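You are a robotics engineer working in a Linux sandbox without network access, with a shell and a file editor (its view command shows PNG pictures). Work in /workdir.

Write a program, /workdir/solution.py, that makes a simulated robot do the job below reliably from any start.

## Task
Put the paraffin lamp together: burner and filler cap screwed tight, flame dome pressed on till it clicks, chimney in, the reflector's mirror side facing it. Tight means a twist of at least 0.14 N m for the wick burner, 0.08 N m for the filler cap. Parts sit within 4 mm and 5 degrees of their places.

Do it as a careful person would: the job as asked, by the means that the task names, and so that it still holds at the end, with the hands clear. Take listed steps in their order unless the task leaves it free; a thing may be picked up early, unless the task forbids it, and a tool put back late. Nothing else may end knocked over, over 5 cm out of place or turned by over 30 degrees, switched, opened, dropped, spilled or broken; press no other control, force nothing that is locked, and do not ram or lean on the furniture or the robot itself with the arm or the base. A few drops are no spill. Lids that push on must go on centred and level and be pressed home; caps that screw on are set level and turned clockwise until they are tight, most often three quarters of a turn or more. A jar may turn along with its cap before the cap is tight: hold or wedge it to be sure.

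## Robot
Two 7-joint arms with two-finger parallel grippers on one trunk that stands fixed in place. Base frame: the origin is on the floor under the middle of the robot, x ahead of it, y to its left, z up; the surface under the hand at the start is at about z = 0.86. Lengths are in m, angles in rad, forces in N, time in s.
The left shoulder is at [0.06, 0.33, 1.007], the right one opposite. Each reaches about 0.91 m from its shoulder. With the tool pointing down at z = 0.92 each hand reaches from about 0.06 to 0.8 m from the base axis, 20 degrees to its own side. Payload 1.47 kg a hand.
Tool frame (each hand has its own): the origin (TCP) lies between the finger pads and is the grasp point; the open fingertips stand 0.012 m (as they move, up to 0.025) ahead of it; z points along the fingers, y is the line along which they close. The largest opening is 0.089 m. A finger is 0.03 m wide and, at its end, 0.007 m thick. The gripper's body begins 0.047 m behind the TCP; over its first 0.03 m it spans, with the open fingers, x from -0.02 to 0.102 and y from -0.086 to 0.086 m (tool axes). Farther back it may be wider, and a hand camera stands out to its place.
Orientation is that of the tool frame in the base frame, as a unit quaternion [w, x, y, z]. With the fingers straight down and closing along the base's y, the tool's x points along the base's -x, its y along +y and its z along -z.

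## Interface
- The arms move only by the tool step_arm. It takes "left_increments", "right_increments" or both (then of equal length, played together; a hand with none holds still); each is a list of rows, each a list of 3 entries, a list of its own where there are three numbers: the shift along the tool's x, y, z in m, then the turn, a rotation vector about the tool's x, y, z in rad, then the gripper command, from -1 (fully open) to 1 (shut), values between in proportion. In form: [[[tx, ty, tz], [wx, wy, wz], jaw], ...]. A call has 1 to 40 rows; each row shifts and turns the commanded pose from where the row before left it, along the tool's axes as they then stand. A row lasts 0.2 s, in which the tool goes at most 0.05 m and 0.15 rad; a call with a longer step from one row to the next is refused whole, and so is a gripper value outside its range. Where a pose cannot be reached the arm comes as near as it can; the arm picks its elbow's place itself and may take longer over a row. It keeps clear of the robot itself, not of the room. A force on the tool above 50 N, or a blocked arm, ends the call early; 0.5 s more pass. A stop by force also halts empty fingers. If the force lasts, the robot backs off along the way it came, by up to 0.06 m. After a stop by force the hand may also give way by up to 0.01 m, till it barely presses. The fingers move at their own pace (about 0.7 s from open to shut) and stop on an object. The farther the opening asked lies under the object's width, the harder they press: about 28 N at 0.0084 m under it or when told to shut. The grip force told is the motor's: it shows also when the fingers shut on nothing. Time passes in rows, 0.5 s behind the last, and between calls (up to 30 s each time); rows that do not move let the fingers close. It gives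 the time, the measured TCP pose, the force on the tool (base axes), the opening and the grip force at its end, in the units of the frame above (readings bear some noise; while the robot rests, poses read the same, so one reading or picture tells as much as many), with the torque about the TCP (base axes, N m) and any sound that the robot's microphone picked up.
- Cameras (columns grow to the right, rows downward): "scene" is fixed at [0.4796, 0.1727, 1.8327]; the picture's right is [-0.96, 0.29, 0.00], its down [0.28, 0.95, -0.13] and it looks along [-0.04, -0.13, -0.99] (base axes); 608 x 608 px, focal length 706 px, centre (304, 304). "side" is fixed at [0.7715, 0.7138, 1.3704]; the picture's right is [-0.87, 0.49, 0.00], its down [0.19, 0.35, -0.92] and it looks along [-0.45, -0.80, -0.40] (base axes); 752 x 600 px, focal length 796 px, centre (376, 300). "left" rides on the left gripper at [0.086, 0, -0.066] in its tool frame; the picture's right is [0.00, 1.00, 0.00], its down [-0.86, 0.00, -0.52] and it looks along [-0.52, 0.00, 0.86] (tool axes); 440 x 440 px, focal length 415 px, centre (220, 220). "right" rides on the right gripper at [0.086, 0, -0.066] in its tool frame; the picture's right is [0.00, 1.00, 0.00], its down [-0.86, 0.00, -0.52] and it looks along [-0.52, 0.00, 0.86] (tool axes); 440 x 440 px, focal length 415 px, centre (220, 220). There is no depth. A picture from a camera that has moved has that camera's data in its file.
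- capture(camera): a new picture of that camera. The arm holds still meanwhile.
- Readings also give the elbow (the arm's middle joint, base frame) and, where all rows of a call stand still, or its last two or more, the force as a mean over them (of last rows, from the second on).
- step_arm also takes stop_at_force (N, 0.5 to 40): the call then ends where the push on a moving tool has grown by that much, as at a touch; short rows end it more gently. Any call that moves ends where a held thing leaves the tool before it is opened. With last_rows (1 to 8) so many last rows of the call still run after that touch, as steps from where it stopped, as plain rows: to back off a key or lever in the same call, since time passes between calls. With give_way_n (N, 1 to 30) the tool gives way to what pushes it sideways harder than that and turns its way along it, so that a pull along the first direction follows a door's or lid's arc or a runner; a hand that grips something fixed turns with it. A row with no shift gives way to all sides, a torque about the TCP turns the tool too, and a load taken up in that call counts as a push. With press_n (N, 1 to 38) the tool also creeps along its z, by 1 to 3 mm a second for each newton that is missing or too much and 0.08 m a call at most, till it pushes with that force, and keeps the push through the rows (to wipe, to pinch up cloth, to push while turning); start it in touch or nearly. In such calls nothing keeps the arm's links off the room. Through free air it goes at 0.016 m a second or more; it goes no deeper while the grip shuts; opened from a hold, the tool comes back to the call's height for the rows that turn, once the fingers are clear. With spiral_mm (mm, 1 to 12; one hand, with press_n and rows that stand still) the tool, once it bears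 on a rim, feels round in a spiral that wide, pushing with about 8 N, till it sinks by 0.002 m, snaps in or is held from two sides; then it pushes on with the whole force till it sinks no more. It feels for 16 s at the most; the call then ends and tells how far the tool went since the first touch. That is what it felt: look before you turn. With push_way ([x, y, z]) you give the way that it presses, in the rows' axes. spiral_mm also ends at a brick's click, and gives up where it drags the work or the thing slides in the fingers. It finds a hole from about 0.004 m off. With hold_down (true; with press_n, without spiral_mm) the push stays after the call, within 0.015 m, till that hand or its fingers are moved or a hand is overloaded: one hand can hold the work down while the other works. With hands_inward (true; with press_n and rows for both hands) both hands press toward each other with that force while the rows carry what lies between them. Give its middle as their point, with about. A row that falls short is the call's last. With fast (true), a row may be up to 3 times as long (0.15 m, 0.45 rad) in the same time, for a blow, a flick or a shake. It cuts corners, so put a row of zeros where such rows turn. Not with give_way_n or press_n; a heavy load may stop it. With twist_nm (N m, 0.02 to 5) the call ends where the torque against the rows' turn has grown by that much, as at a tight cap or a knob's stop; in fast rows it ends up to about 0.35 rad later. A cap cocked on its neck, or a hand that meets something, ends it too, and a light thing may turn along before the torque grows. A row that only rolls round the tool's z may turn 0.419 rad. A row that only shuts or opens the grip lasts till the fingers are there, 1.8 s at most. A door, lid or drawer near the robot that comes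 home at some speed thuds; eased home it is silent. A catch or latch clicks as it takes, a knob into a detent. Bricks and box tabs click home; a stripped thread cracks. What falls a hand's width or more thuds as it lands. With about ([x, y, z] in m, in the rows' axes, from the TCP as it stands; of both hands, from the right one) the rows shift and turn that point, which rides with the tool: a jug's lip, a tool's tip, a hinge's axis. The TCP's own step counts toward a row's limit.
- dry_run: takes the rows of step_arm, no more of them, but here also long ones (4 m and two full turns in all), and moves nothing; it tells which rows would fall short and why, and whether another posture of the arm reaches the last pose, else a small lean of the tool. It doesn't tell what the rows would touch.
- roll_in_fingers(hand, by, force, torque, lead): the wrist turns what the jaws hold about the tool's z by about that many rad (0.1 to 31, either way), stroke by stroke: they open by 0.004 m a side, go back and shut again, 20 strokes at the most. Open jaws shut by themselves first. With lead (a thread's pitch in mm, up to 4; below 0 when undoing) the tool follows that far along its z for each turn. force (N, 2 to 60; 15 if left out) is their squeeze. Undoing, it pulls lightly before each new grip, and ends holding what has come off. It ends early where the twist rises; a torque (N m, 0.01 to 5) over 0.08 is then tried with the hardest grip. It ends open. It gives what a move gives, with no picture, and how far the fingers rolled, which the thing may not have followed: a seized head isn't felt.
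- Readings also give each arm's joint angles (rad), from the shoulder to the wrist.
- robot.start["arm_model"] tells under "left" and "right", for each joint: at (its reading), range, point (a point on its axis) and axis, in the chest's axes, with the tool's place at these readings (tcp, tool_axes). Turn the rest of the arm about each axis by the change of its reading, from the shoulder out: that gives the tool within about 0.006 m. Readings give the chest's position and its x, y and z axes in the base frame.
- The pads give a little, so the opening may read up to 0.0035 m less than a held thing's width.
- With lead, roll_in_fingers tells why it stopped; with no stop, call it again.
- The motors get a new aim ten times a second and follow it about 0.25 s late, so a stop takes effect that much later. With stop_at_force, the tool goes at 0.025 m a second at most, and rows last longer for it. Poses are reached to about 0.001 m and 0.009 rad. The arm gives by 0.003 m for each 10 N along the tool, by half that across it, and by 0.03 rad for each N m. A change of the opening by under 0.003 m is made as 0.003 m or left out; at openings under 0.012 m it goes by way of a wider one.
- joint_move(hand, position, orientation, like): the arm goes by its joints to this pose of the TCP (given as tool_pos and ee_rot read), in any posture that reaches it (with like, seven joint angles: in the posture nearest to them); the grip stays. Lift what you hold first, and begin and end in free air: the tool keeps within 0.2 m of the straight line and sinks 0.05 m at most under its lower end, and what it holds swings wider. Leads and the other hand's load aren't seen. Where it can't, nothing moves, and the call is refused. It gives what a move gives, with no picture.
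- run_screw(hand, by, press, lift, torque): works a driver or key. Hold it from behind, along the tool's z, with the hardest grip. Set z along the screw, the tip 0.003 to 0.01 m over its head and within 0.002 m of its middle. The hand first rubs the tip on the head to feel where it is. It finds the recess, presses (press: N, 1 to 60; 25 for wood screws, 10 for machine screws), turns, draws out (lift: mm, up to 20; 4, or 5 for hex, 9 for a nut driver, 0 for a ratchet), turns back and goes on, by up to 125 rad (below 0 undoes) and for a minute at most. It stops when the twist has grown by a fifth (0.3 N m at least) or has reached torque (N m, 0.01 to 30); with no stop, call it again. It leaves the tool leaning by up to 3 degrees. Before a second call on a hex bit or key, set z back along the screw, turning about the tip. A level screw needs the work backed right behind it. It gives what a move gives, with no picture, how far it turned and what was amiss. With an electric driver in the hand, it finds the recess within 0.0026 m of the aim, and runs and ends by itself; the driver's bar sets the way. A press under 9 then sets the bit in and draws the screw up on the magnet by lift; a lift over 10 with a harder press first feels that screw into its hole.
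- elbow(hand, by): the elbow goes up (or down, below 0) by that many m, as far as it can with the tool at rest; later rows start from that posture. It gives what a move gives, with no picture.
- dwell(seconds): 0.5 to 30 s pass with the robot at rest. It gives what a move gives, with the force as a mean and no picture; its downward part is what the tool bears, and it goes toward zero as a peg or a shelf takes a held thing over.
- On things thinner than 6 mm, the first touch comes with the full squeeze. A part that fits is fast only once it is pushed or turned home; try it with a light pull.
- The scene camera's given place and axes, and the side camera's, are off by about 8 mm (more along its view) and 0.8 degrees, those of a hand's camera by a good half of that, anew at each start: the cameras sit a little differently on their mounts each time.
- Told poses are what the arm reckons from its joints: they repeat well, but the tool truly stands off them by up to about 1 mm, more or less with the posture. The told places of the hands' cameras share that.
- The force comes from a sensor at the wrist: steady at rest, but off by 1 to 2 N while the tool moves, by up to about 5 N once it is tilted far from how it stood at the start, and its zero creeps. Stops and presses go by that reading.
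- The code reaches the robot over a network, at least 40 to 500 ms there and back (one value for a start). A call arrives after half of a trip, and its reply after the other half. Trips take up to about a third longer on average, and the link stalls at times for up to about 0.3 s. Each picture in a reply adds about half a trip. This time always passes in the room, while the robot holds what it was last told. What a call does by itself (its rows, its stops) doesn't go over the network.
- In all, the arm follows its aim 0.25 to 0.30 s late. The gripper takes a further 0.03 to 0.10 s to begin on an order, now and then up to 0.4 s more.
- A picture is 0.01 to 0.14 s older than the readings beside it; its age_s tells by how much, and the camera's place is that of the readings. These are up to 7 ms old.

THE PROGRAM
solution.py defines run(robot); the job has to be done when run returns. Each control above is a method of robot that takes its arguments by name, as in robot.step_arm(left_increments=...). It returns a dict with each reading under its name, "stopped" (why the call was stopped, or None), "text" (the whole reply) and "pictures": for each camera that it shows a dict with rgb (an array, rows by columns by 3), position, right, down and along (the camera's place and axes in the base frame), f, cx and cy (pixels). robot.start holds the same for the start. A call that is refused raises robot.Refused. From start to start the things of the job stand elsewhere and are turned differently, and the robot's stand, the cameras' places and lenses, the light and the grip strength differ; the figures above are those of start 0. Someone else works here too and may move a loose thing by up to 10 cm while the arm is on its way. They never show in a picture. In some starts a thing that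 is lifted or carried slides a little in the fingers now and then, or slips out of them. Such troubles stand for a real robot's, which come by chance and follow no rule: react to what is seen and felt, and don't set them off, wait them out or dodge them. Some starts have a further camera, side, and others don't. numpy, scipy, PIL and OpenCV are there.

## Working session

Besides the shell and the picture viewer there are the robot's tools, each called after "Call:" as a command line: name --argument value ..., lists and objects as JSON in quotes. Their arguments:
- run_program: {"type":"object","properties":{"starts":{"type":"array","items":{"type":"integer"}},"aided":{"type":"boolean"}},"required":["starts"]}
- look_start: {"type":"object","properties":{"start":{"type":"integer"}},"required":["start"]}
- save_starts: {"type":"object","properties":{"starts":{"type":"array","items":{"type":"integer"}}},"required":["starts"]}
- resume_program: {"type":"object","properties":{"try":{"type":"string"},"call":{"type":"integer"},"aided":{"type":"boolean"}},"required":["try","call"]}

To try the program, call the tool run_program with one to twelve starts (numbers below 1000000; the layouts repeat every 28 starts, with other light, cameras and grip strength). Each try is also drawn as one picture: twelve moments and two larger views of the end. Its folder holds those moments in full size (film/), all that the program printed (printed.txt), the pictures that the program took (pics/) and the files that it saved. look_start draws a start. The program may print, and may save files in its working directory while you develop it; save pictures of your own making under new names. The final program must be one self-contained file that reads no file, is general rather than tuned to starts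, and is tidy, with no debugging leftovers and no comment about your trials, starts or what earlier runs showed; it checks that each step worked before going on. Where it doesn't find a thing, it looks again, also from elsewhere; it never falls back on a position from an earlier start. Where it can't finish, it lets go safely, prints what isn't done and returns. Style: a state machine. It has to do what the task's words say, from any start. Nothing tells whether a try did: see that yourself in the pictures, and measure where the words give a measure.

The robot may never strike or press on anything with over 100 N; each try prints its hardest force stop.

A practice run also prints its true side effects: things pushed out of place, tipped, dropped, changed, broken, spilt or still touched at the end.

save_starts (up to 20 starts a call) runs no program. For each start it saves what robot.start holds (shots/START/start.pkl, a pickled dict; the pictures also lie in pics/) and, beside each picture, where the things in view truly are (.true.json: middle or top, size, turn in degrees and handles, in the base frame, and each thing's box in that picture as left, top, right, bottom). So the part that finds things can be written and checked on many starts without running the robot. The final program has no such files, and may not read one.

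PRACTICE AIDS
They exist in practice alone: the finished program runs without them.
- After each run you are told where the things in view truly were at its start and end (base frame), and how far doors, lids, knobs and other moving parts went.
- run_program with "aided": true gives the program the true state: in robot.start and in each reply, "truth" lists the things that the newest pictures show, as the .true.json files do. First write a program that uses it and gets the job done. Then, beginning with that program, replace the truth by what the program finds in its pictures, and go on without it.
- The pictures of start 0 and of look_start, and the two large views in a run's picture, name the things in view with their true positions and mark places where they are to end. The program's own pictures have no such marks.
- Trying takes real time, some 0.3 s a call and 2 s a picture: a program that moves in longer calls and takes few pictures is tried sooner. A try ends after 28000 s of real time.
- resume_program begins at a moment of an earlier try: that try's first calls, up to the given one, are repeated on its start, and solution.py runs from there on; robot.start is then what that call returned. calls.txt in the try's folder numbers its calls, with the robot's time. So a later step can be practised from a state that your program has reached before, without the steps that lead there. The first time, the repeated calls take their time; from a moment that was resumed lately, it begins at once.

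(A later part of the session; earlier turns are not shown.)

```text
   [(0, np.float64(1.24)), (0, np.float64(1.48)), (15, np.float64(1.35)), (15, np.float64(1.49)), (15, np.float64(1.54)), (30, np.float64(1.4)), (45, np.float64(1.4)), (60, np.float64(1.38)), (75, np.float64(1.38)), (90, np.float64(1.25)), (90, np.float64(1.49)), (105, np.float64(0.22)), (105, np.float64(0.22)), (105, np.float64(0.42)), (120, np.float64(0.18)), (120, np.float64(0.49)), (120, np.float64(0.43)), (120, np.float64(0.7)), (135, np.float64(0.21)), (135, np.float64(0.69)), (135, np.float64(0.45)), (135, np.float64(0.89)), (150, np.float64(0.21)), (150, np.float64(0.65)), (150, np.float64(0.46)), (150, np.float64(0.83)), (0, np.float64(0.52)), (0, np.float64(0.79)), (15, np.float64(0.66)), (15, np.float64(0.81)), (15, np.float64(0.91)), (15, np.float64(1.07)), (30, np.float64(0.71)), (30, np.float64(1.09)), (30, np.float64(0.98)), (30, np.float64(1.34)), (45, np.float64(0.71)), (45, np.float64(1.15)), (45, np.float64(0.97)), (45, np.float64(1.39)), (60, np.float64(0.69)), (60, np.float64(0.96)), (60, np.float64(0.95)), (60, np.float64(1.21)), (75, np.float64(0.69)), (75, np.float64(0.94)), (90, np.float64(0.6)), (90, np.float64(0.87)), (105, np.float64(0.22)), (105, np.float64(0.22)), (105, np.float64(0.42)), (120, np.float64(0.18)), (120, np.float64(0.49)), (120, np.float64(0.43)), (120, np.float64(0.7)), (135, np.float64(0.21)), (135, np.float64(0.69)), (135, np.float64(0.45)), (135, np.float64(0.89)), (150, np.float64(0.21)), (150, np.float64(0.65)), (150, np.float64(0.46)), (150, np.float64(0.83))]
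chimney 420 81 0.086
   [(0, np.float64(0.22)), (0, np.float64(0.33)), (15, np.float64(0.29)), (15, np.float64(0.34)), (15, np.float64(0.49)), (15, np.float64(0.54)), (30, np.float64(0.28)), (30, np.float64(0.41)), (30, np.float64(0.48)), (30, np.float64(0.62)), (45, np.float64(0.26)), (45, np.float64(0.46)), (45, np.float64(0.47)), (45, np.float64(0.62)), (60, np.float64(0.35)), (60, np.float64(0.51)), (75, np.float64(0.42)), (75, np.float64(0.49)), (90, np.float64(0.44)), (90, np.float64(0.47)), (105, np.float64(0.4)), (0, np.float64(0.58)), (15, np.float64(0.55)), (15, np.float64(0.55)), (30, np.float64(0.45)), (30, np.float64(0.85)), (45, np.float64(0.5)), (45, np.float64(0.93)), (60, np.float64(0.67)), (60, np.float64(0.78)), (75, np.float64(0.79)), (75, np.float64(0.79)), (90, np.float64(0.83)), (105, np.float64(0.79)), (105, np.float64(0.79)), (60, np.float64(0.21)), (75, np.float64(0.23)), (90, np.float64(0.24)), (105, np.float64(0.23)), (120, np.float64(0.21)), (135, np.float64(0.21))]
reflector 274 42 0.079
   [(180, np.float64(0.46)), (180, np.float64(0.46)), (0, np.float64(0.31)), (0, np.float64(0.31)), (0, np.float64(0.46)), (0, np.float64(0.46)), (0, np.float64(0.36)), (0, np.float64(0.36)), (0, np.float64(0.21)), (0, np.float64(0.21)), (0, np.float64(0.36)), (0, np.float64(0.36)), (0, np.float64(0.25)), (0, np.float64(0.25)), (0, np.float64(0.1)), (0, np.float64(0.1)), (0, np.float64(0.25)), (0, np.float64(0.25)), (0, np.float64(0.15)), (0, np.float64(0.15)), (0, np.float64(0.0)), (0, np.float64(0.0)), (0, np.float64(0.15)), (0, np.float64(0.15)), (0, np.float64(0.25)), (0, np.float64(0.25)), (0, np.float64(0.1)), (0, np.float64(0.1)), (0, np.float64(0.25)), (0, np.float64(0.25)), (0, np.float64(0.36)), (0, np.float64(0.36)), (0, np.float64(0.21)), (0, np.float64(0.21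)), (0, np.float64(0.36)), (0, np.float64(0.36)), (0, np.float64(0.46)), (0, np.float64(0.46)), (0, np.float64(0.31)), (0, np.float64(0.31)), (180, np.float64(0.46)), (180, np.float64(0.46))]
[[ 0.497  0.867 -0.029  0.171]
 [ 0.866 -0.498 -0.051  0.523]
 [-0.059 -0.    -0.998  1.258]
 [ 0.     0.     0.     1.   ]]
[[ 0.03  0.29  1.09]
 [ 0.01  0.24  1.17]
 [-0.02  0.2   1.26]
 [ 0.01  0.24  1.28]
 [ 0.02  0.26  1.39]
 [ 0.05  0.32  1.42]
 [ 0.08  0.37  1.45]
 [ 0.11  0.42  1.48]
 [ 0.14  0.47  1.51]
 [ 0.16  0.5   1.51]
 [ 0.18  0.54  1.51]
 [ 0.18  0.53  1.47]
 [ 0.18  0.53  1.43]]
[[ 0.497  0.867 -0.029  0.171]
 [ 0.866 -0.498 -0.051 -0.136]
 [-0.058  0.    -0.998  1.258]
 [ 0.     0.     0.     1.   ]]
[[ 0.03 -0.37  1.09]
 [ 0.01 -0.42  1.17]
 [-0.02 -0.46  1.26]
 [ 0.01 -0.42  1.28]
 [ 0.26  0.02  1.63]
 [ 0.23 -0.04  1.6 ]
 [ 0.2  -0.09  1.57]
 [ 0.17 -0.14  1.54]
 [ 0.14 -0.19  1.51]
 [ 0.16 -0.16  1.51]
 [ 0.18 -0.12  1.51]
 [ 0.18 -0.13  1.47]
 [ 0.18 -0.13  1.43]]
[[ 0.06   0.33   1.007]
 [ 0.06   0.33   1.007]
 [-0.008  0.425  1.276]
 [ 0.032  0.397  1.296]
 [ 0.29   0.217  1.452]
 [ 0.29   0.217  1.452]
 [ 0.351  0.172  1.355]] [[ 0.038  0.362  1.096]
 [ 0.015  0.393  1.186]
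 [-0.008  0.425  1.276]
 [ 0.032  0.397  1.296]
 [ 0.08   0.374  1.388]
 [ 0.134  0.333  1.404]
 [ 0.185  0.296  1.42 ]
 [ 0.236  0.258  1.435]
 [ 0.29   0.217  1.452]
 [ 0.321  0.195  1.456]
 [ 0.351  0.172  1.46 ]
 [ 0.351  0.172  1.42 ]
 [ 0.351  0.172  1.38 ]]
```

```bash
cd /workdir; ls; ls src work runs | head -100; wc -l src/*; cat src/10_geometry.py src/15_gripper.py
```

```text
pics
runs
shots
solution.py
src
start0
tools
work
runs:
003_start21
004_start6
005_start2
006_start2
007_start6
008_start6
009_start6
010_start27
010_start6

src:
10_geometry.py
15_gripper.py
20_shapes.py
30_bench.py
40_vision.py
45_search.py
50_rig.py

work:
dev.py
exp0.py
exp1.py
g1.py
g2.py
g3.py
geo0.py
kin0.py
lib0.py
m.png
m2.png
p1.py
p2.py
p3.py
p4.py
p5.py
scene0.png
scene1.png
scene2.png
scene3.png
scene4.png
scenecal.pkl
shape.py
t.py
x6.pkl
x6b.pkl
x7.pkl
  223 src/10_geometry.py
  116 src/15_gripper.py
  145 src/20_shapes.py
   90 src/30_bench.py
  158 src/40_vision.py
   43 src/45_search.py
  239 src/50_rig.py
 1014 total
"""Put the paraffin lamp together: burner, filler cap, flame dome, chimney, reflector.

The cameras are calibrated on the tank. Each part is found by its colour and its edges,
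gripped so that it can reach its seat (by way of a spot on the table if it has to be turned
over), measured in the fingers, lowered by touch, fastened and checked. Job is the state machine.
"""
import itertools
from collections import Counter, namedtuple

import cv2
import numpy as np
from numpy.linalg import inv, norm
from scipy import ndimage
from scipy.sparse.csgraph import dijkstra
from scipy.spatial.transform import Rotation

MM = 0.001
TABLE = 0.86
UP = np.array([0.0, 0.0, 1.0])
HANDS = ("left", "right")
OTHER = {"left": "right", "right": "left"}


class Trouble(Exception):
    """A step did not work out."""


# --------------------------------------------------------------------------
# Poses: 4 x 4 matrices, alone or stacked
# --------------------------------------------------------------------------

def shift(*offset):
    pose = np.eye(4)
    pose[:3, 3] = np.ravel(offset)
    return pose


def turn(*vector):
    pose = np.eye(4)
    pose[:3, :3] = Rotation.from_rotvec(np.ravel(vector)).as_matrix()
    return pose


def yaw(angle):
    return turn(0, 0, angle)


def pitch(angle):
    return turn(0, angle, 0)


def circle(count):
    return np.arange(count) * 2 * np.pi / count


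def carry(pose, points):
    return points @ pose[..., :3, :3].swapaxes(-1, -2) + pose[..., None, :3, 3]


def rotation_vector(pose):
    return Rotation.from_matrix(pose[..., :3, :3]).as_rotvec()


def unit(vectors):
    return vectors / (norm(vectors, axis=-1, keepdims=True) + 1e-12)


def angle_between(a, b):
    return np.arccos(np.clip(unit(a) @ unit(b), -1, 1))


def swing(a, b):
    """The smallest turn that takes direction a to direction b."""
    return turn(unit(np.cross(a, b) + [1e-9, 0, 0]) * angle_between(a, b))


def between(a, b, share):
    """The pose at this share of the straight way from a to b."""
    pose = a @ turn(share * rotation_vector(inv(a) @ b))
    pose[:3, 3] += share * (b[:3, 3] - a[:3, 3])
    return pose


def grid(radius, step, axes=np.eye(3)[:2]):
    """Offsets within a radius, in the plane of two axes."""
    line = np.arange(-(radius // step), radius // step + 1) * step
    plane = np.stack(np.meshgrid(line, line), -1).reshape(-1, 2)
    return plane[norm(plane, axis=1) <= radius + step / 2] @ axes


def spread(a, b, spacing):
    """Evenly spaced points between two points."""
    count = max(1, round(norm(b - a) / spacing))
    return a + np.outer((np.arange(count) + 0.5) / count, b - a)


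# --------------------------------------------------------------------------
# Bodies: they tell distances, surface points and the edges that a camera sees
# --------------------------------------------------------------------------

class Lathe:
    """A turned body, given by its section as (radius, height) corners in mm."""
    CELL, BORDER = 0.25 * MM, 50 * MM

    def __init__(self, section, rims=(), flanks=(), at=np.eye(4)):
        self.section = np.array(section) * MM
        self.rims, self.flanks, self.at, self.back = rims, flanks, at, inv(at)
        self.corner = np.array([0, self.section[:, 1].min() - self.BORDER])
        width, height = ((self.section.max(0) + self.BORDER - self.corner) / self.CELL).astype(int)
        inside = np.zeros((height, width), np.uint8)
        cv2.fillPoly(inside, [np.round((self.section - self.corner) / self.CELL).astype(np.int32)], 1)
        self.field = self.CELL * (cv2.distanceTransform(1 - inside, cv2.DIST_L2, 0)
                                  - cv2.distanceTransform(inside, cv2.DIST_L2, 0) + inside)

    def distance(self, points):
        local = carry(self.back, points)
        column = np.hypot(local[..., 0], local[..., 1]) / self.CELL
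        row = (local[..., 2] - self.corner[1]) / self.CELL
        i = np.clip(row + 0.5, 0, self.field.shape[0] - 1).astype(int)
        j = np.minimum(column + 0.5, self.field.shape[1] - 1).astype(int)
        return self.field[i, j] + self.CELL * np.maximum(np.hypot(row - i, column - j) - 1, 0)

    def ring(self, radius, height, spacing):
        angles = circle(max(8, int(2 * np.pi * radius / spacing)))
        cos, sin = np.cos(angles), np.sin(angles)
        return np.c_[radius * cos, radius * sin, height + 0 * cos], np.c_[-sin, cos, 0 * cos]

    def surface(self, spacing):
        sides = zip(self.section, self.section[1:])
        corners = [self.section] + [spread(a, b, spacing) for a, b in sides if norm(b - a) > spacing]
        return carry(self.at, np.vstack([self.ring(*c, spacing)[0] for c in np.vstack(corners)]))

    def edges(self, eye, spacing):
        eye = carry(self.back, eye)[0]
        found = [self.ring(*self.section[i], spacing) for i in self.rims]
        for i in self.flanks:
            (r0, z0), (r1, z1) = self.section[i:i + 2]
            cosine = (r0 + (r1 - r0) * (eye[2] - z0) / (z1 - z0)) / (np.hypot(*eye[:2]) + 1e-9)
            for side in (-1, 1) if abs(cosine) < 1 else ():
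                angle = np.arctan2(eye[1], eye[0]) + side * np.arccos(cosine)
                way = np.array([np.cos(angle), np.sin(angle), 0])
                found.append(line_edge(r0 * way + z0 * UP, r1 * way + z1 * UP, spacing))
        return join_edges(found, self.at)


class Block:
    """A box, given by its ranges along x, y and z in mm."""

    def __init__(self, x, y, z, at=np.eye(4), lines=None):
        self.ranges = np.sort([x, y, z]) * MM
        self.middle, self.half = self.ranges.mean(1), np.ptp(self.ranges, axis=1) / 2
        self.at, self.back = at, inv(at)
        corners = np.array(list(itertools.product(*self.ranges)))
        self.lines = [(a, b) for a, b in itertools.combinations(corners, 2)
                      if (a != b).sum() == 1 and (lines is None or lines(a / MM, b / MM))]

    def distance(self, points):
        beyond = np.abs(carry(self.back, points) - self.middle) - self.half
        x, y, z = np.moveaxis(beyond, -1, 0)
        outside = np.sqrt(np.maximum(x, 0) ** 2 + np.maximum(y, 0) ** 2 + np.maximum(z, 0) ** 2)
        return outside + np.minimum(np.maximum(np.maximum(x, y), z), 0)

    def surface(self, spacing):
        axes = [np.linspace(low, high, int((high - low) / spacing) + 2) for low, high in self.ranges]
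        points = np.array(list(itertools.product(*axes)))
        return carry(self.at, points[(np.abs(points - self.middle) > self.half - 1e-9).any(1)])

    def edges(self, eye, spacing):
        return join_edges([line_edge(a, b, spacing) for a, b in self.lines], self.at)


def line_edge(a, b, spacing):
    points = spread(a, b, spacing)
    return points, np.tile(unit(b - a), (len(points), 1))


def join_edges(found, pose):
    points, tangents = (np.vstack([np.zeros((0, 3))] + [edge[i] for edge in found]) for i in (0, 1))
    return carry(pose, points), tangents @ pose[:3, :3].T


class Thing:
    """Bodies that move together. Its guards count for collisions but are not looked for."""

    def __init__(self, name, bodies, guards=(), glass=False, pose=None):
        self.name, self.bodies, self.guards, self.glass, self.pose = name, list(bodies), list(guards), glass, pose
        self.points = np.vstack([body.surface(12 * MM) for body in self.bodies + self.guards])
        self.middle = (self.points.min(0) + self.points.max(0)) / 2
        self.radius = norm(self.points - self.middle, axis=1).max()

    def centre(self, pose=None):
        return carry(self.pose if pose is None else pose, self.middle)[..., 0, :]

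    def distance(self, points, pose=None, within=0.12, guards=True):
        """Distances to the thing; far points get that to its bounding sphere."""
        local = carry(inv(self.pose if pose is None else pose), points)
        result = norm(local - self.middle, axis=-1) - self.radius
        near = result < within
        if near.any():
            result[near] = np.min([b.distance(local[near]) for b in self.bodies + self.guards * guards], axis=0)
        return result

    def hides(self, points, eye, pose=None, margin=-0.3 * MM):
        """Which of the points it hides from the eye."""
        if self.glass or not len(points):
            return np.zeros(len(points), bool)
        ways, lengths = unit(eye - points), norm(eye - points, axis=1)
        along = ((self.centre(pose) - points) * ways).sum(1)
        miss = norm(points + along[:, None] * ways - self.centre(pose), axis=1)
        chord = np.sqrt(np.maximum(self.radius ** 2 - miss ** 2, 0))
        first, last = np.maximum(along - chord, 0.8 * MM), np.minimum(along + chord, lengths - 0.03)
        hidden = last > first
        steps = first[hidden, None] + (last - first)[hidden, None] * np.linspace(0, 1, 40) ** 2
        rays = points[hidden, None] + steps[..., None] * ways[hidden, None]
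        hidden[hidden] = (self.distance(rays, pose, guards=False) < margin).any(1)
        return hidden

    def edges(self, pose, eye, spacing):
        """Points and tangents of the edges that the eye sees, in the thing's own frame."""
        eye = carry(inv(pose), eye)[0]
        points, tangents = join_edges([body.edges(eye, spacing) for body in self.bodies], np.eye(4))
        seen = ~self.hides(points, eye, np.eye(4))
        return points[seen], tangents[seen]
# --------------------------------------------------------------------------
# The robot's build
# --------------------------------------------------------------------------

OPENING = 0.0888


def fingertip(width):
    """How far the fingertips stand ahead of the TCP at this opening."""
    return np.sqrt(0.055 ** 2 - (width / 2 - 0.0089) ** 2) - 0.030


class Gripper(Thing):
    """The hand at one opening, in the tool frame; pads is the extra room that each point needs."""
    made = {}

    def __init__(self, width):
        fingers, links = [], []
        for side in (np.eye(4), yaw(np.pi)):
            tip = side @ shift(0, width / 2, fingertip(width))
            fingers += [Block((-15.5, 15.5), (0, 7), (-40, 0), tip), Block((-11, 11), (6, 12), (-46, -9), tip)]
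            links += [Block((-8, 8), (-7, 7), (-52, 0), tip @ shift(0, 0.008, -0.040) @ turn(0.85, 0, 0))]
        palm = [Block((-24, 24), (-48, 48), (-90, -47)), Block((-33, 33), (-42, 42), (-155, -90)),
                Block((-56, -30), (-16, 16), (-120, -80)), Block((76, 112), (-14, 14), (-99, -64)),
                Block((0, 64), (-6, 6), (-6, 6), shift(0.035, 0, -0.127) @ pitch(-0.61))]
        super().__init__("gripper", fingers + links + palm)
        groups = [(fingers, 0.012, 0.0), (links, 0.018, 0.003), (palm, 0.028, 0.005)]
        clouds = [(body.surface(spacing), pad) for bodies, spacing, pad in groups for body in bodies]
        self.points = np.vstack([points for points, _ in clouds])
        self.pads = np.concatenate([np.full(len(points), pad) for points, pad in clouds])

    @classmethod
    def at(cls, width):
        key = round(np.clip(width, 0, OPENING) / MM)
        if key not in cls.made:
            cls.made[key] = cls(key * MM)
        return cls.made[key]


class Arm:
    """The kinematics of one arm, for many postures at once."""
    LOW = np.array([-2.8, -1.3, -2.8, 0.45, -2.8, -1.3, -2.75])
    HIGH = np.array([2.8, 1.8, 2.8, 2.5, 2.8, 2.35, 2.75])
    LEVERS = np.array([0.6, 0.6, 0.4, 0.5, 0.3, 0.3, 0.12])
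    SEEDS = np.array([[0, 0.3, 0, 1.5, 0, 1.2, 0], [0.7, 0.5, -0.9, 1.5, 1.2, 1.0, 0],
                      [-0.7, 0.5, 0.9, 1.5, -1.2, 1.0, 0], [0, 0.2, 0, 1.0, 0, -0.7, 0]])
    RADII = np.array([0.075, 0.075, 0.085, 0.09, 0.07, 0.06, 0.055, 0.055, 0.07, 0.055, 0.046, 0.044, 0.044])

    def __init__(self, model, chest):
        self.zero = np.array(model["at"])
        self.points, self.axes = np.array(model["point"]) + chest, unit(np.array(model["axis"]))
        self.tool = shift(np.array(model["tcp"]) + chest)
        self.tool[:3, :3] = Rotation.from_matrix(np.transpose(model["tool_axes"])).as_matrix()
        self.shoulder = self.points[0]
        self.cross = np.array([[[0, -z, y], [z, 0, -x], [-y, x, 0]] for x, y, z in self.axes])

    def forward(self, joints):
        """Tool poses, and the points and axes of the joints."""
        angles = (np.atleast_2d(joints) - self.zero)[..., None, None]
        turns = np.eye(3) + np.sin(angles) * self.cross + (1 - np.cos(angles)) * (self.cross @ self.cross)
        pose = np.tile(np.eye(4), (len(angles), 1, 1))
        points, axes = np.empty((2, len(angles), 7, 3))
        for i in range(7):
            points[:, i] = pose[:, :3, :3] @ self.points[i] + pose[:, :3, 3]
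            axes[:, i] = pose[:, :3, :3] @ self.axes[i]
            pose[:, :3, :3] = pose[:, :3, :3] @ turns[:, i]
            pose[:, :3, 3] = points[:, i] - pose[:, :3, :3] @ self.points[i]
        return pose @ self.tool, points, axes

    def jacobian(self, joints):
        tools, points, axes = self.forward(joints)
        return tools, np.concatenate([np.cross(axes, tools[:, None, :3, 3] - points), 0.3 * axes], 2).swapaxes(1, 2)

    def seeds(self, goals):
        wrists = goals[:, :3, 3] - 0.2 * goals[:, :3, 2] - self.shoulder
        seeds = np.tile(self.SEEDS, (len(goals), 1, 1))
        seeds[..., 0] -= np.arctan2(wrists[:, 1:2], wrists[:, :1])
        return seeds

    def solve(self, goals, seeds, steps=24):
        """Postures near the seeds that put the tool at the goals, and which of them do."""
        joints = np.array(seeds, float)
        for _ in range(steps):
            tools, jacobian = self.jacobian(joints)
            dots = tools[:, :3, :2].swapaxes(1, 2) @ goals[:, :3, :2]
            roll = np.arctan2(dots[:, 1, 0] - dots[:, 0, 1], dots[:, 0, 0] + dots[:, 1, 1])
            twist = np.cross(tools[:, :3, 2], goals[:, :3, 2]) + roll[:, None] * tools[:, :3, 2]
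            error = np.c_[goals[:, :3, 3] - tools[:, :3, 3], 0.3 * twist]
            damped = jacobian @ jacobian.swapaxes(1, 2) + 1e-4 * np.eye(6)
            joints[:, 6] += roll
            error[:, 3:] -= 0.3 * roll[:, None] * tools[:, :3, 2]
            step = (jacobian.swapaxes(1, 2) @ np.linalg.solve(damped, error[..., None]))[..., 0]
            joints += step / np.maximum(1, np.abs(step).max(1, keepdims=True) / 0.4)
            joints[:, :6] = np.clip(joints[:, :6], self.LOW[:6], self.HIGH[:6])
        joints[:, 6] = (joints[:, 6] + np.pi) % (2 * np.pi) - np.pi
        reached = np.abs(self.forward(joints)[0] - goals).max((1, 2)) < 1e-3
        return joints, reached & (np.abs(joints[:, 6]) < self.HIGH[6])

    def strain(self, joints):
        """How awkward postures are: near a joint's stop, twisted, or close to losing a direction."""
        near_stops = np.exp((self.LOW - joints) / 0.25) + np.exp((joints - self.HIGH) / 0.25)
        agility = np.linalg.svd(self.jacobian(joints)[1], compute_uv=False)[:, -1]
        return 0.6 * near_stops.sum(1) + 0.06 * (joints[:, [2, 4]] ** 2).sum(1) + (0.03 / agility) ** 2

    def balls(self, joints):
        """Centres of the balls that cover the arm from its shoulder to the gripper."""
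        tools, points, axes = self.forward(joints)
        shoulder, upper, elbow, wrist, flange = (points[:, i] for i in (1, 2, 3, 4, 6))
        forearm = [wrist + along * axes[:, 4] for along in (0.27, 0.2, 0.135, 0.07, 0.0)]
        hand = [tools[:, :3, 3] - back * tools[:, :3, 2] for back in (0.255, 0.215, 0.175)]
        bend = (wrist + hand[0]) / 2
        return np.stack([(2 * shoulder + upper) / 3, (shoulder + 2 * upper) / 3, upper, elbow, *forearm, bend, *hand], 1)

    def length(self, change):
        """About how far a change of the joints sweeps the hand."""
        return norm(change * self.LEVERS, axis=-1)
```

```bash
cd /workdir; cat src/20_shapes.py src/30_bench.py
```

```text
# --------------------------------------------------------------------------
# The lamp: shapes in mm, each part's frame at its foot with z up its axis
# --------------------------------------------------------------------------

BOARD_TOP = TABLE + 12 * MM
TANK_TOP = 54.7 * MM
STAND = shift(0.081, 0.155, 0)
FILLER = shift(0, -0.058, 0)
SOCKET = shift(0.062, 0, 0)
PITCH = 2 * MM
PICK_GAP, DROP_GAP = 14 * MM, 7 * MM

Grasp = namedtuple("Grasp", "pose width cost")
Thread = namedtuple("Thread", "travel tip needed aim")


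class Part(Thing):
    """A loose part of the lamp.

    tilts: the ways it can rest, as (degrees, number of directions to try); size: its width as a blob;
    seat: its final pose on the tank; depth: how far it goes down into or over its seat.
    """

    def __init__(self, name, bodies, *, colour, size, tilts, grasps, seat, depth, thread=None, clicks=False,
                 spins=circle(24), **more):
        super().__init__(name, bodies, **more)
        self.colour, self.size, self.seat, self.depth = colour, size, seat, depth
        self.thread, self.clicks, self.spins, self.is_round = thread, clicks, spins, len(spins) > 1
        self.grasps = [grasp for grasp in grasps if self.admits(grasp)]
        self.rests = [self.resting(yaw(way) @ pitch(np.radians(tilt))) for tilt, ways in tilts for way in circle(ways)]
        self.landing = shift(0, 0, thread.travel if thread else 0) @ seat
        self.mounted = False

    def resting(self, attitude):
        """The pose in this attitude with the middle over the origin and the lowest point level with it."""
        lowest = min(carry(attitude, body.surface(4 * MM))[:, 2].min() for body in self.bodies)
        return shift(*-self.centre(attitude)[:2], -lowest) @ attitude

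    def admits(self, grasp):
        """Whether the hand can come to this grasp without brushing the part."""
        stages = [(grasp.width, 0.0, -1 * MM)] + [(grasp.width + DROP_GAP, back, 1 * MM) for back in (0, 0.02, 0.04)]
        for width, back, margin in stages:
            gripper = Gripper.at(width)
            points = carry(grasp.pose @ shift(0, 0, -back), gripper.points)
            if (self.distance(points, np.eye(4), guards=False) - gripper.pads).min() < margin:
                return False
        return True

    def respun(self, pose):
        """The same pose of a round part, spun about its axis so that its y is level."""
        if not self.is_round or abs(pose[2, 2]) > 0.998:
            return pose
        return pose @ yaw(np.arctan2(pose[2, 1], pose[2, 0]))

    def misfit(self, pose, goal):
        """How far a pose is from a goal: sideways, in height, and in angle."""
        offset = pose[:3, 3] - goal[:3, 3]
        angle = angle_between(pose[:3, 2], goal[:3, 2]) if self.is_round else norm(rotation_vector(inv(goal) @ pose))
        return norm(offset[:2]), offset[2], angle


def band_grasps(low, high, radius, floor, top, belly, cost=0.0):
    """Grasps across a round band (all in mm), with the tool leaning any way against the axis.

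    The fingertips stay above floor, or, coming from the foot, below top; in some of the grasps
    they also stay short of belly, where the table is when the part lies on its side.
    """
    line = np.outer(np.linspace(low, high, 9), UP) * MM
    tips = grid(0.035, MM, np.eye(3)[::2]) + line[4]
    grasps = {}
    for lean in np.radians(np.arange(-150, 151, 15)):
        axes = pitch(np.pi - lean)
        across, _, along = np.moveaxis((line - tips[:, None]) @ axes[:3, :3], -1, 0)
        inset = np.minimum(0.015 - np.abs(across), np.minimum(-along, 0.036 + along))
        hold = np.clip(inset / 0.008, 0, 1).mean(1) - 3 * np.hypot(across[:, 4], along[:, 4] + 0.012)
        corners = (tips[:, None] + np.outer([-0.0155, 0.0155], axes[:3, 0])) / MM
        for spare, reach in itertools.product((0, 4), (np.inf, belly - 2.5)):
            if abs(lean) < 1.6:
                allowed = corners[..., 2].min(1) >= floor + spare
            else:
                allowed = corners[..., 2].max(1) <= top - 2.5 - spare
            allowed &= (np.sign(lean) * corners[..., 0]).max(1) <= reach
            best = np.where(allowed, hold, -1).argmax()
            if allowed[best] and inset[best].max() > 3 * MM:
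                pose = shift(tips[best]) @ axes @ shift(0, 0, -fingertip(2 * radius * MM))
                grasps[lean, best] = Grasp(pose, 2 * radius * MM, cost + 1.5 * (1 - hold[best]))
    return list(grasps.values())


def rim_grasps(centre, radius, thickness):
    """Grasps on the faces of an upright disc, from its top and its sides."""
    grasps = []
    for place, skew, flip in itertools.product(np.radians(np.arange(-90, 91, 30)), (-0.5, 0, 0.5), (0, np.pi)):
        pinch = centre @ turn(place, 0, 0) @ shift(0, 0, radius - 0.016)
        tool = pinch @ turn(np.pi + skew, 0, 0) @ yaw(np.pi / 2 + flip) @ shift(0, 0, 0.008 - fingertip(thickness))
        grasps.append(Grasp(tool, thickness, 0.2 * abs(place) + 0.3 * abs(skew)))
    return grasps


def make_board():
    plate = Block((-120, 120), (-220, 220), (-12, 0), lines=lambda a, b: min(a[2], b[2]) > -1)
    return Thing("board", [plate, Block((-14.3, 14.3), (-22.4, 22.4), (0, 28), STAND)])


def make_tank():
    return Thing("tank", [
        Lathe([(0, 0), (79.7, 0), (79.7, 46.3), (71.6, 54.7), (0, 54.7)], (1, 2, 3), (1,)),
        Lathe([(0, 54), (16.5, 54), (16.5, 66.7), (14.4, 68.5), (0, 68.5)], (3,), (1,)),
        Lathe([(0, 54), (9.3, 54), (9.3, 66.7), (6.9, 68.5), (0, 68.5)], (3,), (1,), FILLER),
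        Block((-5.3, 5.3), (-13.3, 13.3), (54.7, 80.7), SOCKET)])


def make_parts():
    """The parts in the order in which they go on."""
    on_tank, on_burner = shift(0, 0, TANK_TOP), shift(0, 0, TANK_TOP + 31 * MM)
    burner = Lathe([(0, 14), (18.4, 14), (18.4, 0), (21.1, 0), (21.1, 21), (28.8, 27.3), (28.8, 43), (26.5, 43),
                    (26.5, 31), (13.5, 31), (13.5, 38), (5.9, 38), (5.9, 49), (3.8, 49), (3.8, 53), (0, 53)],
                   (2, 3, 5, 6, 7, 9, 10, 14), (3, 4, 5, 11))
    knob_sweep = Lathe([(20, 9), (34.5, 9), (34.5, 23.3), (20, 23.3)])
    cap = Lathe([(0, 14), (10.8, 14), (10.8, 0), (13.3, 0), (13.3, 17.7), (0, 18)], (2, 3, 4), (3,))
    dome = Lathe([(14.8, 0), (16.5, 0), (16.5, 21), (14.4, 26.8), (7, 30), (7, 28), (13, 25), (14.8, 20)],
                 (0, 1, 3, 4), (1, 2))
    chimney = Lathe([(22, 0), (24.9, 0), (24.9, 18.5), (29.2, 40), (29.5, 55), (18.9, 100.5), (18.4, 165),
                     (15.4, 165), (15.9, 100), (26.5, 55), (26.2, 40), (22, 18.5)], (1, 6, 7), (1, 2, 3, 4, 5))
    post = Block((-1.5, 1.5), (-9.3, 9.3), (0, 110))
    disc = Lathe([(0, 7), (52, 7), (52, 11.3), (49.1, 11.3), (0, 11.3)], (1, 2, 3),
                 at=shift(0, 0, 0.105) @ pitch(-np.pi / 2))
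    return [
        Part("wick burner", [burner], guards=[knob_sweep], colour="brass", size=0.05,
             tilts=[(0, 1), (22, 8), (75, 16), (158, 8)], grasps=band_grasps(27.3, 43, 28.8, 25.5, 50, 28.8),
             seat=on_tank, depth=7 * MM, thread=Thread(6.7 * MM, 30 * MM, 0.14, 0.28)),
        Part("filler cap", [cap], colour="brass", size=0.025,
             tilts=[(0, 1), (31, 8), (90, 12), (149, 8), (180, 1)], grasps=band_grasps(0, 18, 13.3, 2.5, 18, 13.3),
             seat=FILLER @ on_tank, depth=8.5 * MM, thread=Thread(5.6 * MM, 7 * MM, 0.08, 0.16)),
        Part("flame dome", [dome], colour="pale", size=0.03,
             tilts=[(0, 1), (26, 8), (90, 16), (154, 8), (180, 1)],
             grasps=band_grasps(0, 22, 16.5, 13.5, 30, 16.5) + band_grasps(0, 22, 16.5, 2.5, 30, 16.5),
             seat=on_burner, depth=22 * MM, clicks=True),
        Part("chimney", [chimney], glass=True, colour="pale", size=0.05, tilts=[(0, 1), (96, 36)],
             grasps=(band_grasps(104, 132, 18.8, 101, 175, 21) + band_grasps(132, 162, 18.5, 101, 175, 18.5, 0.3)
                     + band_grasps(40, 56, 29.4, 22, 175, 29.4, 0.2)),
             seat=on_burner, depth=30 * MM),
        Part("reflector", [post, disc], colour="red", size=0.09, tilts=[(84, 24), (-90, 24)],
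             grasps=rim_grasps(shift(-0.009, 0, 0.105), 0.052, 4.3 * MM), spins=[0.0],
             seat=SOCKET @ on_tank, depth=26 * MM)]
# --------------------------------------------------------------------------
# What stands on the table
# --------------------------------------------------------------------------

class Clutter:
    """Things that are not the lamp's: columns on the table, which pictures of bare ground carve down."""
    CELL = 0.01
    CORNER = np.array([0.15, -0.8, TABLE + 0.005])

    def __init__(self):
        self.cells = self.CORNER + self.CELL * np.moveaxis(np.mgrid[:100, :160, :25], 0, -1)
        self.empty = np.zeros(self.cells.shape[:3], bool)
        self.edge = self.field = None

    def carve(self, view, bare):
        pixels = view.project(self.cells.reshape(len(self.cells), -1, 3))
        self.empty |= (view.shows(pixels) & (sample(bare.astype(np.float32), pixels) > 0.9)).reshape(self.empty.shape)

    def rebuild(self, known, trust=1.0):
        """Works out the distances anew; with less trust the columns count as lower."""
        ground = self.cells[:, :, 0]
        if self.edge is None:
            rows = self.empty[:, 55:105, 0]
            self.edge = self.CORNER[0] + self.CELL * np.median(rows.argmax(0))
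        heights = np.cumprod(~self.empty, axis=2).sum(2) * (ground[..., 0] > self.edge + 0.02)
        for thing in known:
            heights[thing.distance(ground + 0.007 * UP) < 0.02] = 0
        heights = ndimage.grey_opening(heights, 2)
        solid = np.arange(45) < trust * heights[..., None]
        self.field = self.CELL * (ndimage.distance_transform_edt(~solid) - 1.2) - 0.01 * solid

    def distance(self, points):
        if self.field is None:
            return points[..., 2] - TABLE - 0.19
        exact = (points - self.CORNER) / self.CELL
        index = np.clip(exact + 0.5, 0, np.array(self.field.shape) - 1).astype(int)
        return self.field[index[..., 0], index[..., 1], index[..., 2]] + np.maximum(-exact[..., 0], 0) * self.CELL


class Bench:
    def __init__(self):
        self.board, self.tank, self.parts = make_board(), make_tank(), make_parts()
        self.clutter = Clutter()

    def things(self, skip=()):
        """The things whose places are known."""
        return [t for t in (self.board, self.tank, *self.parts) if t.pose is not None and t not in skip]

    def move_tank(self, pose):
        self.tank.pose = pose
        for part in self.parts:
            if part.mounted:
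                part.pose = pose @ part.seat

    def distance(self, points, skip=(), within=0.05):
        result = np.minimum(points[..., 2] - TABLE, self.clutter.distance(points))
        for thing in nearby(self.things(skip), points, within):
            result = np.minimum(result, thing.distance(points, within=within))
        return result

    def support(self, places, overhang=0.0):
        """The height of the top that carries something at these places."""
        flat = places * [1, 1, 0]
        on_board = self.board.distance(flat + (BOARD_TOP - 0.006) * UP) < overhang - 0.005
        on_tank = norm((flat - self.tank.pose[:3, 3])[..., :2], axis=-1) < 0.075
        return np.where(on_tank, BOARD_TOP + TANK_TOP, np.where(on_board, BOARD_TOP, TABLE))

    def free_spots(self, part):
        """Level places with room for the part to be set down, the roomiest first and well apart."""
        places = grid(0.4, 0.02) + [0.42, 0, 0]
        places = places[(places[:, 0] > self.clutter.edge + 0.05 + part.radius) & (places[:, 0] < 0.62)]
        around = places[:, None] + grid(part.radius + 0.02, 0.01)
        heights = self.support(around, 0.005)
        places[:, 2] = heights[:, 0]
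        places = places[(np.ptp(heights, axis=1) == 0) & (heights[:, 0] <= BOARD_TOP)]
        room = np.min([self.clutter.distance(places + 0.03 * UP)]
                      + [thing.distance(places + 0.03 * UP) for thing in self.things([part, self.board])], axis=0)
        merit = np.minimum(room, 0.13) - 0.1 * norm((places - self.tank.pose[:3, 3] + [0.1, 0, 0])[:, :2], axis=1)
        spots = []
        for i in np.argsort(-merit):
            if room[i] > part.radius + 0.02 and all(norm(places[i] - spot) > 0.11 for spot in spots):
                spots.append(places[i])
        return spots[:5]


def nearby(things, points, within):
    """The things that may lie within a distance of any of the points."""
    flat = points.reshape(-1, 3)
    low, high = flat.min(0), flat.max(0)
    return [t for t in things if norm(t.centre() - np.clip(t.centre(), low, high)) < t.radius + within]
```

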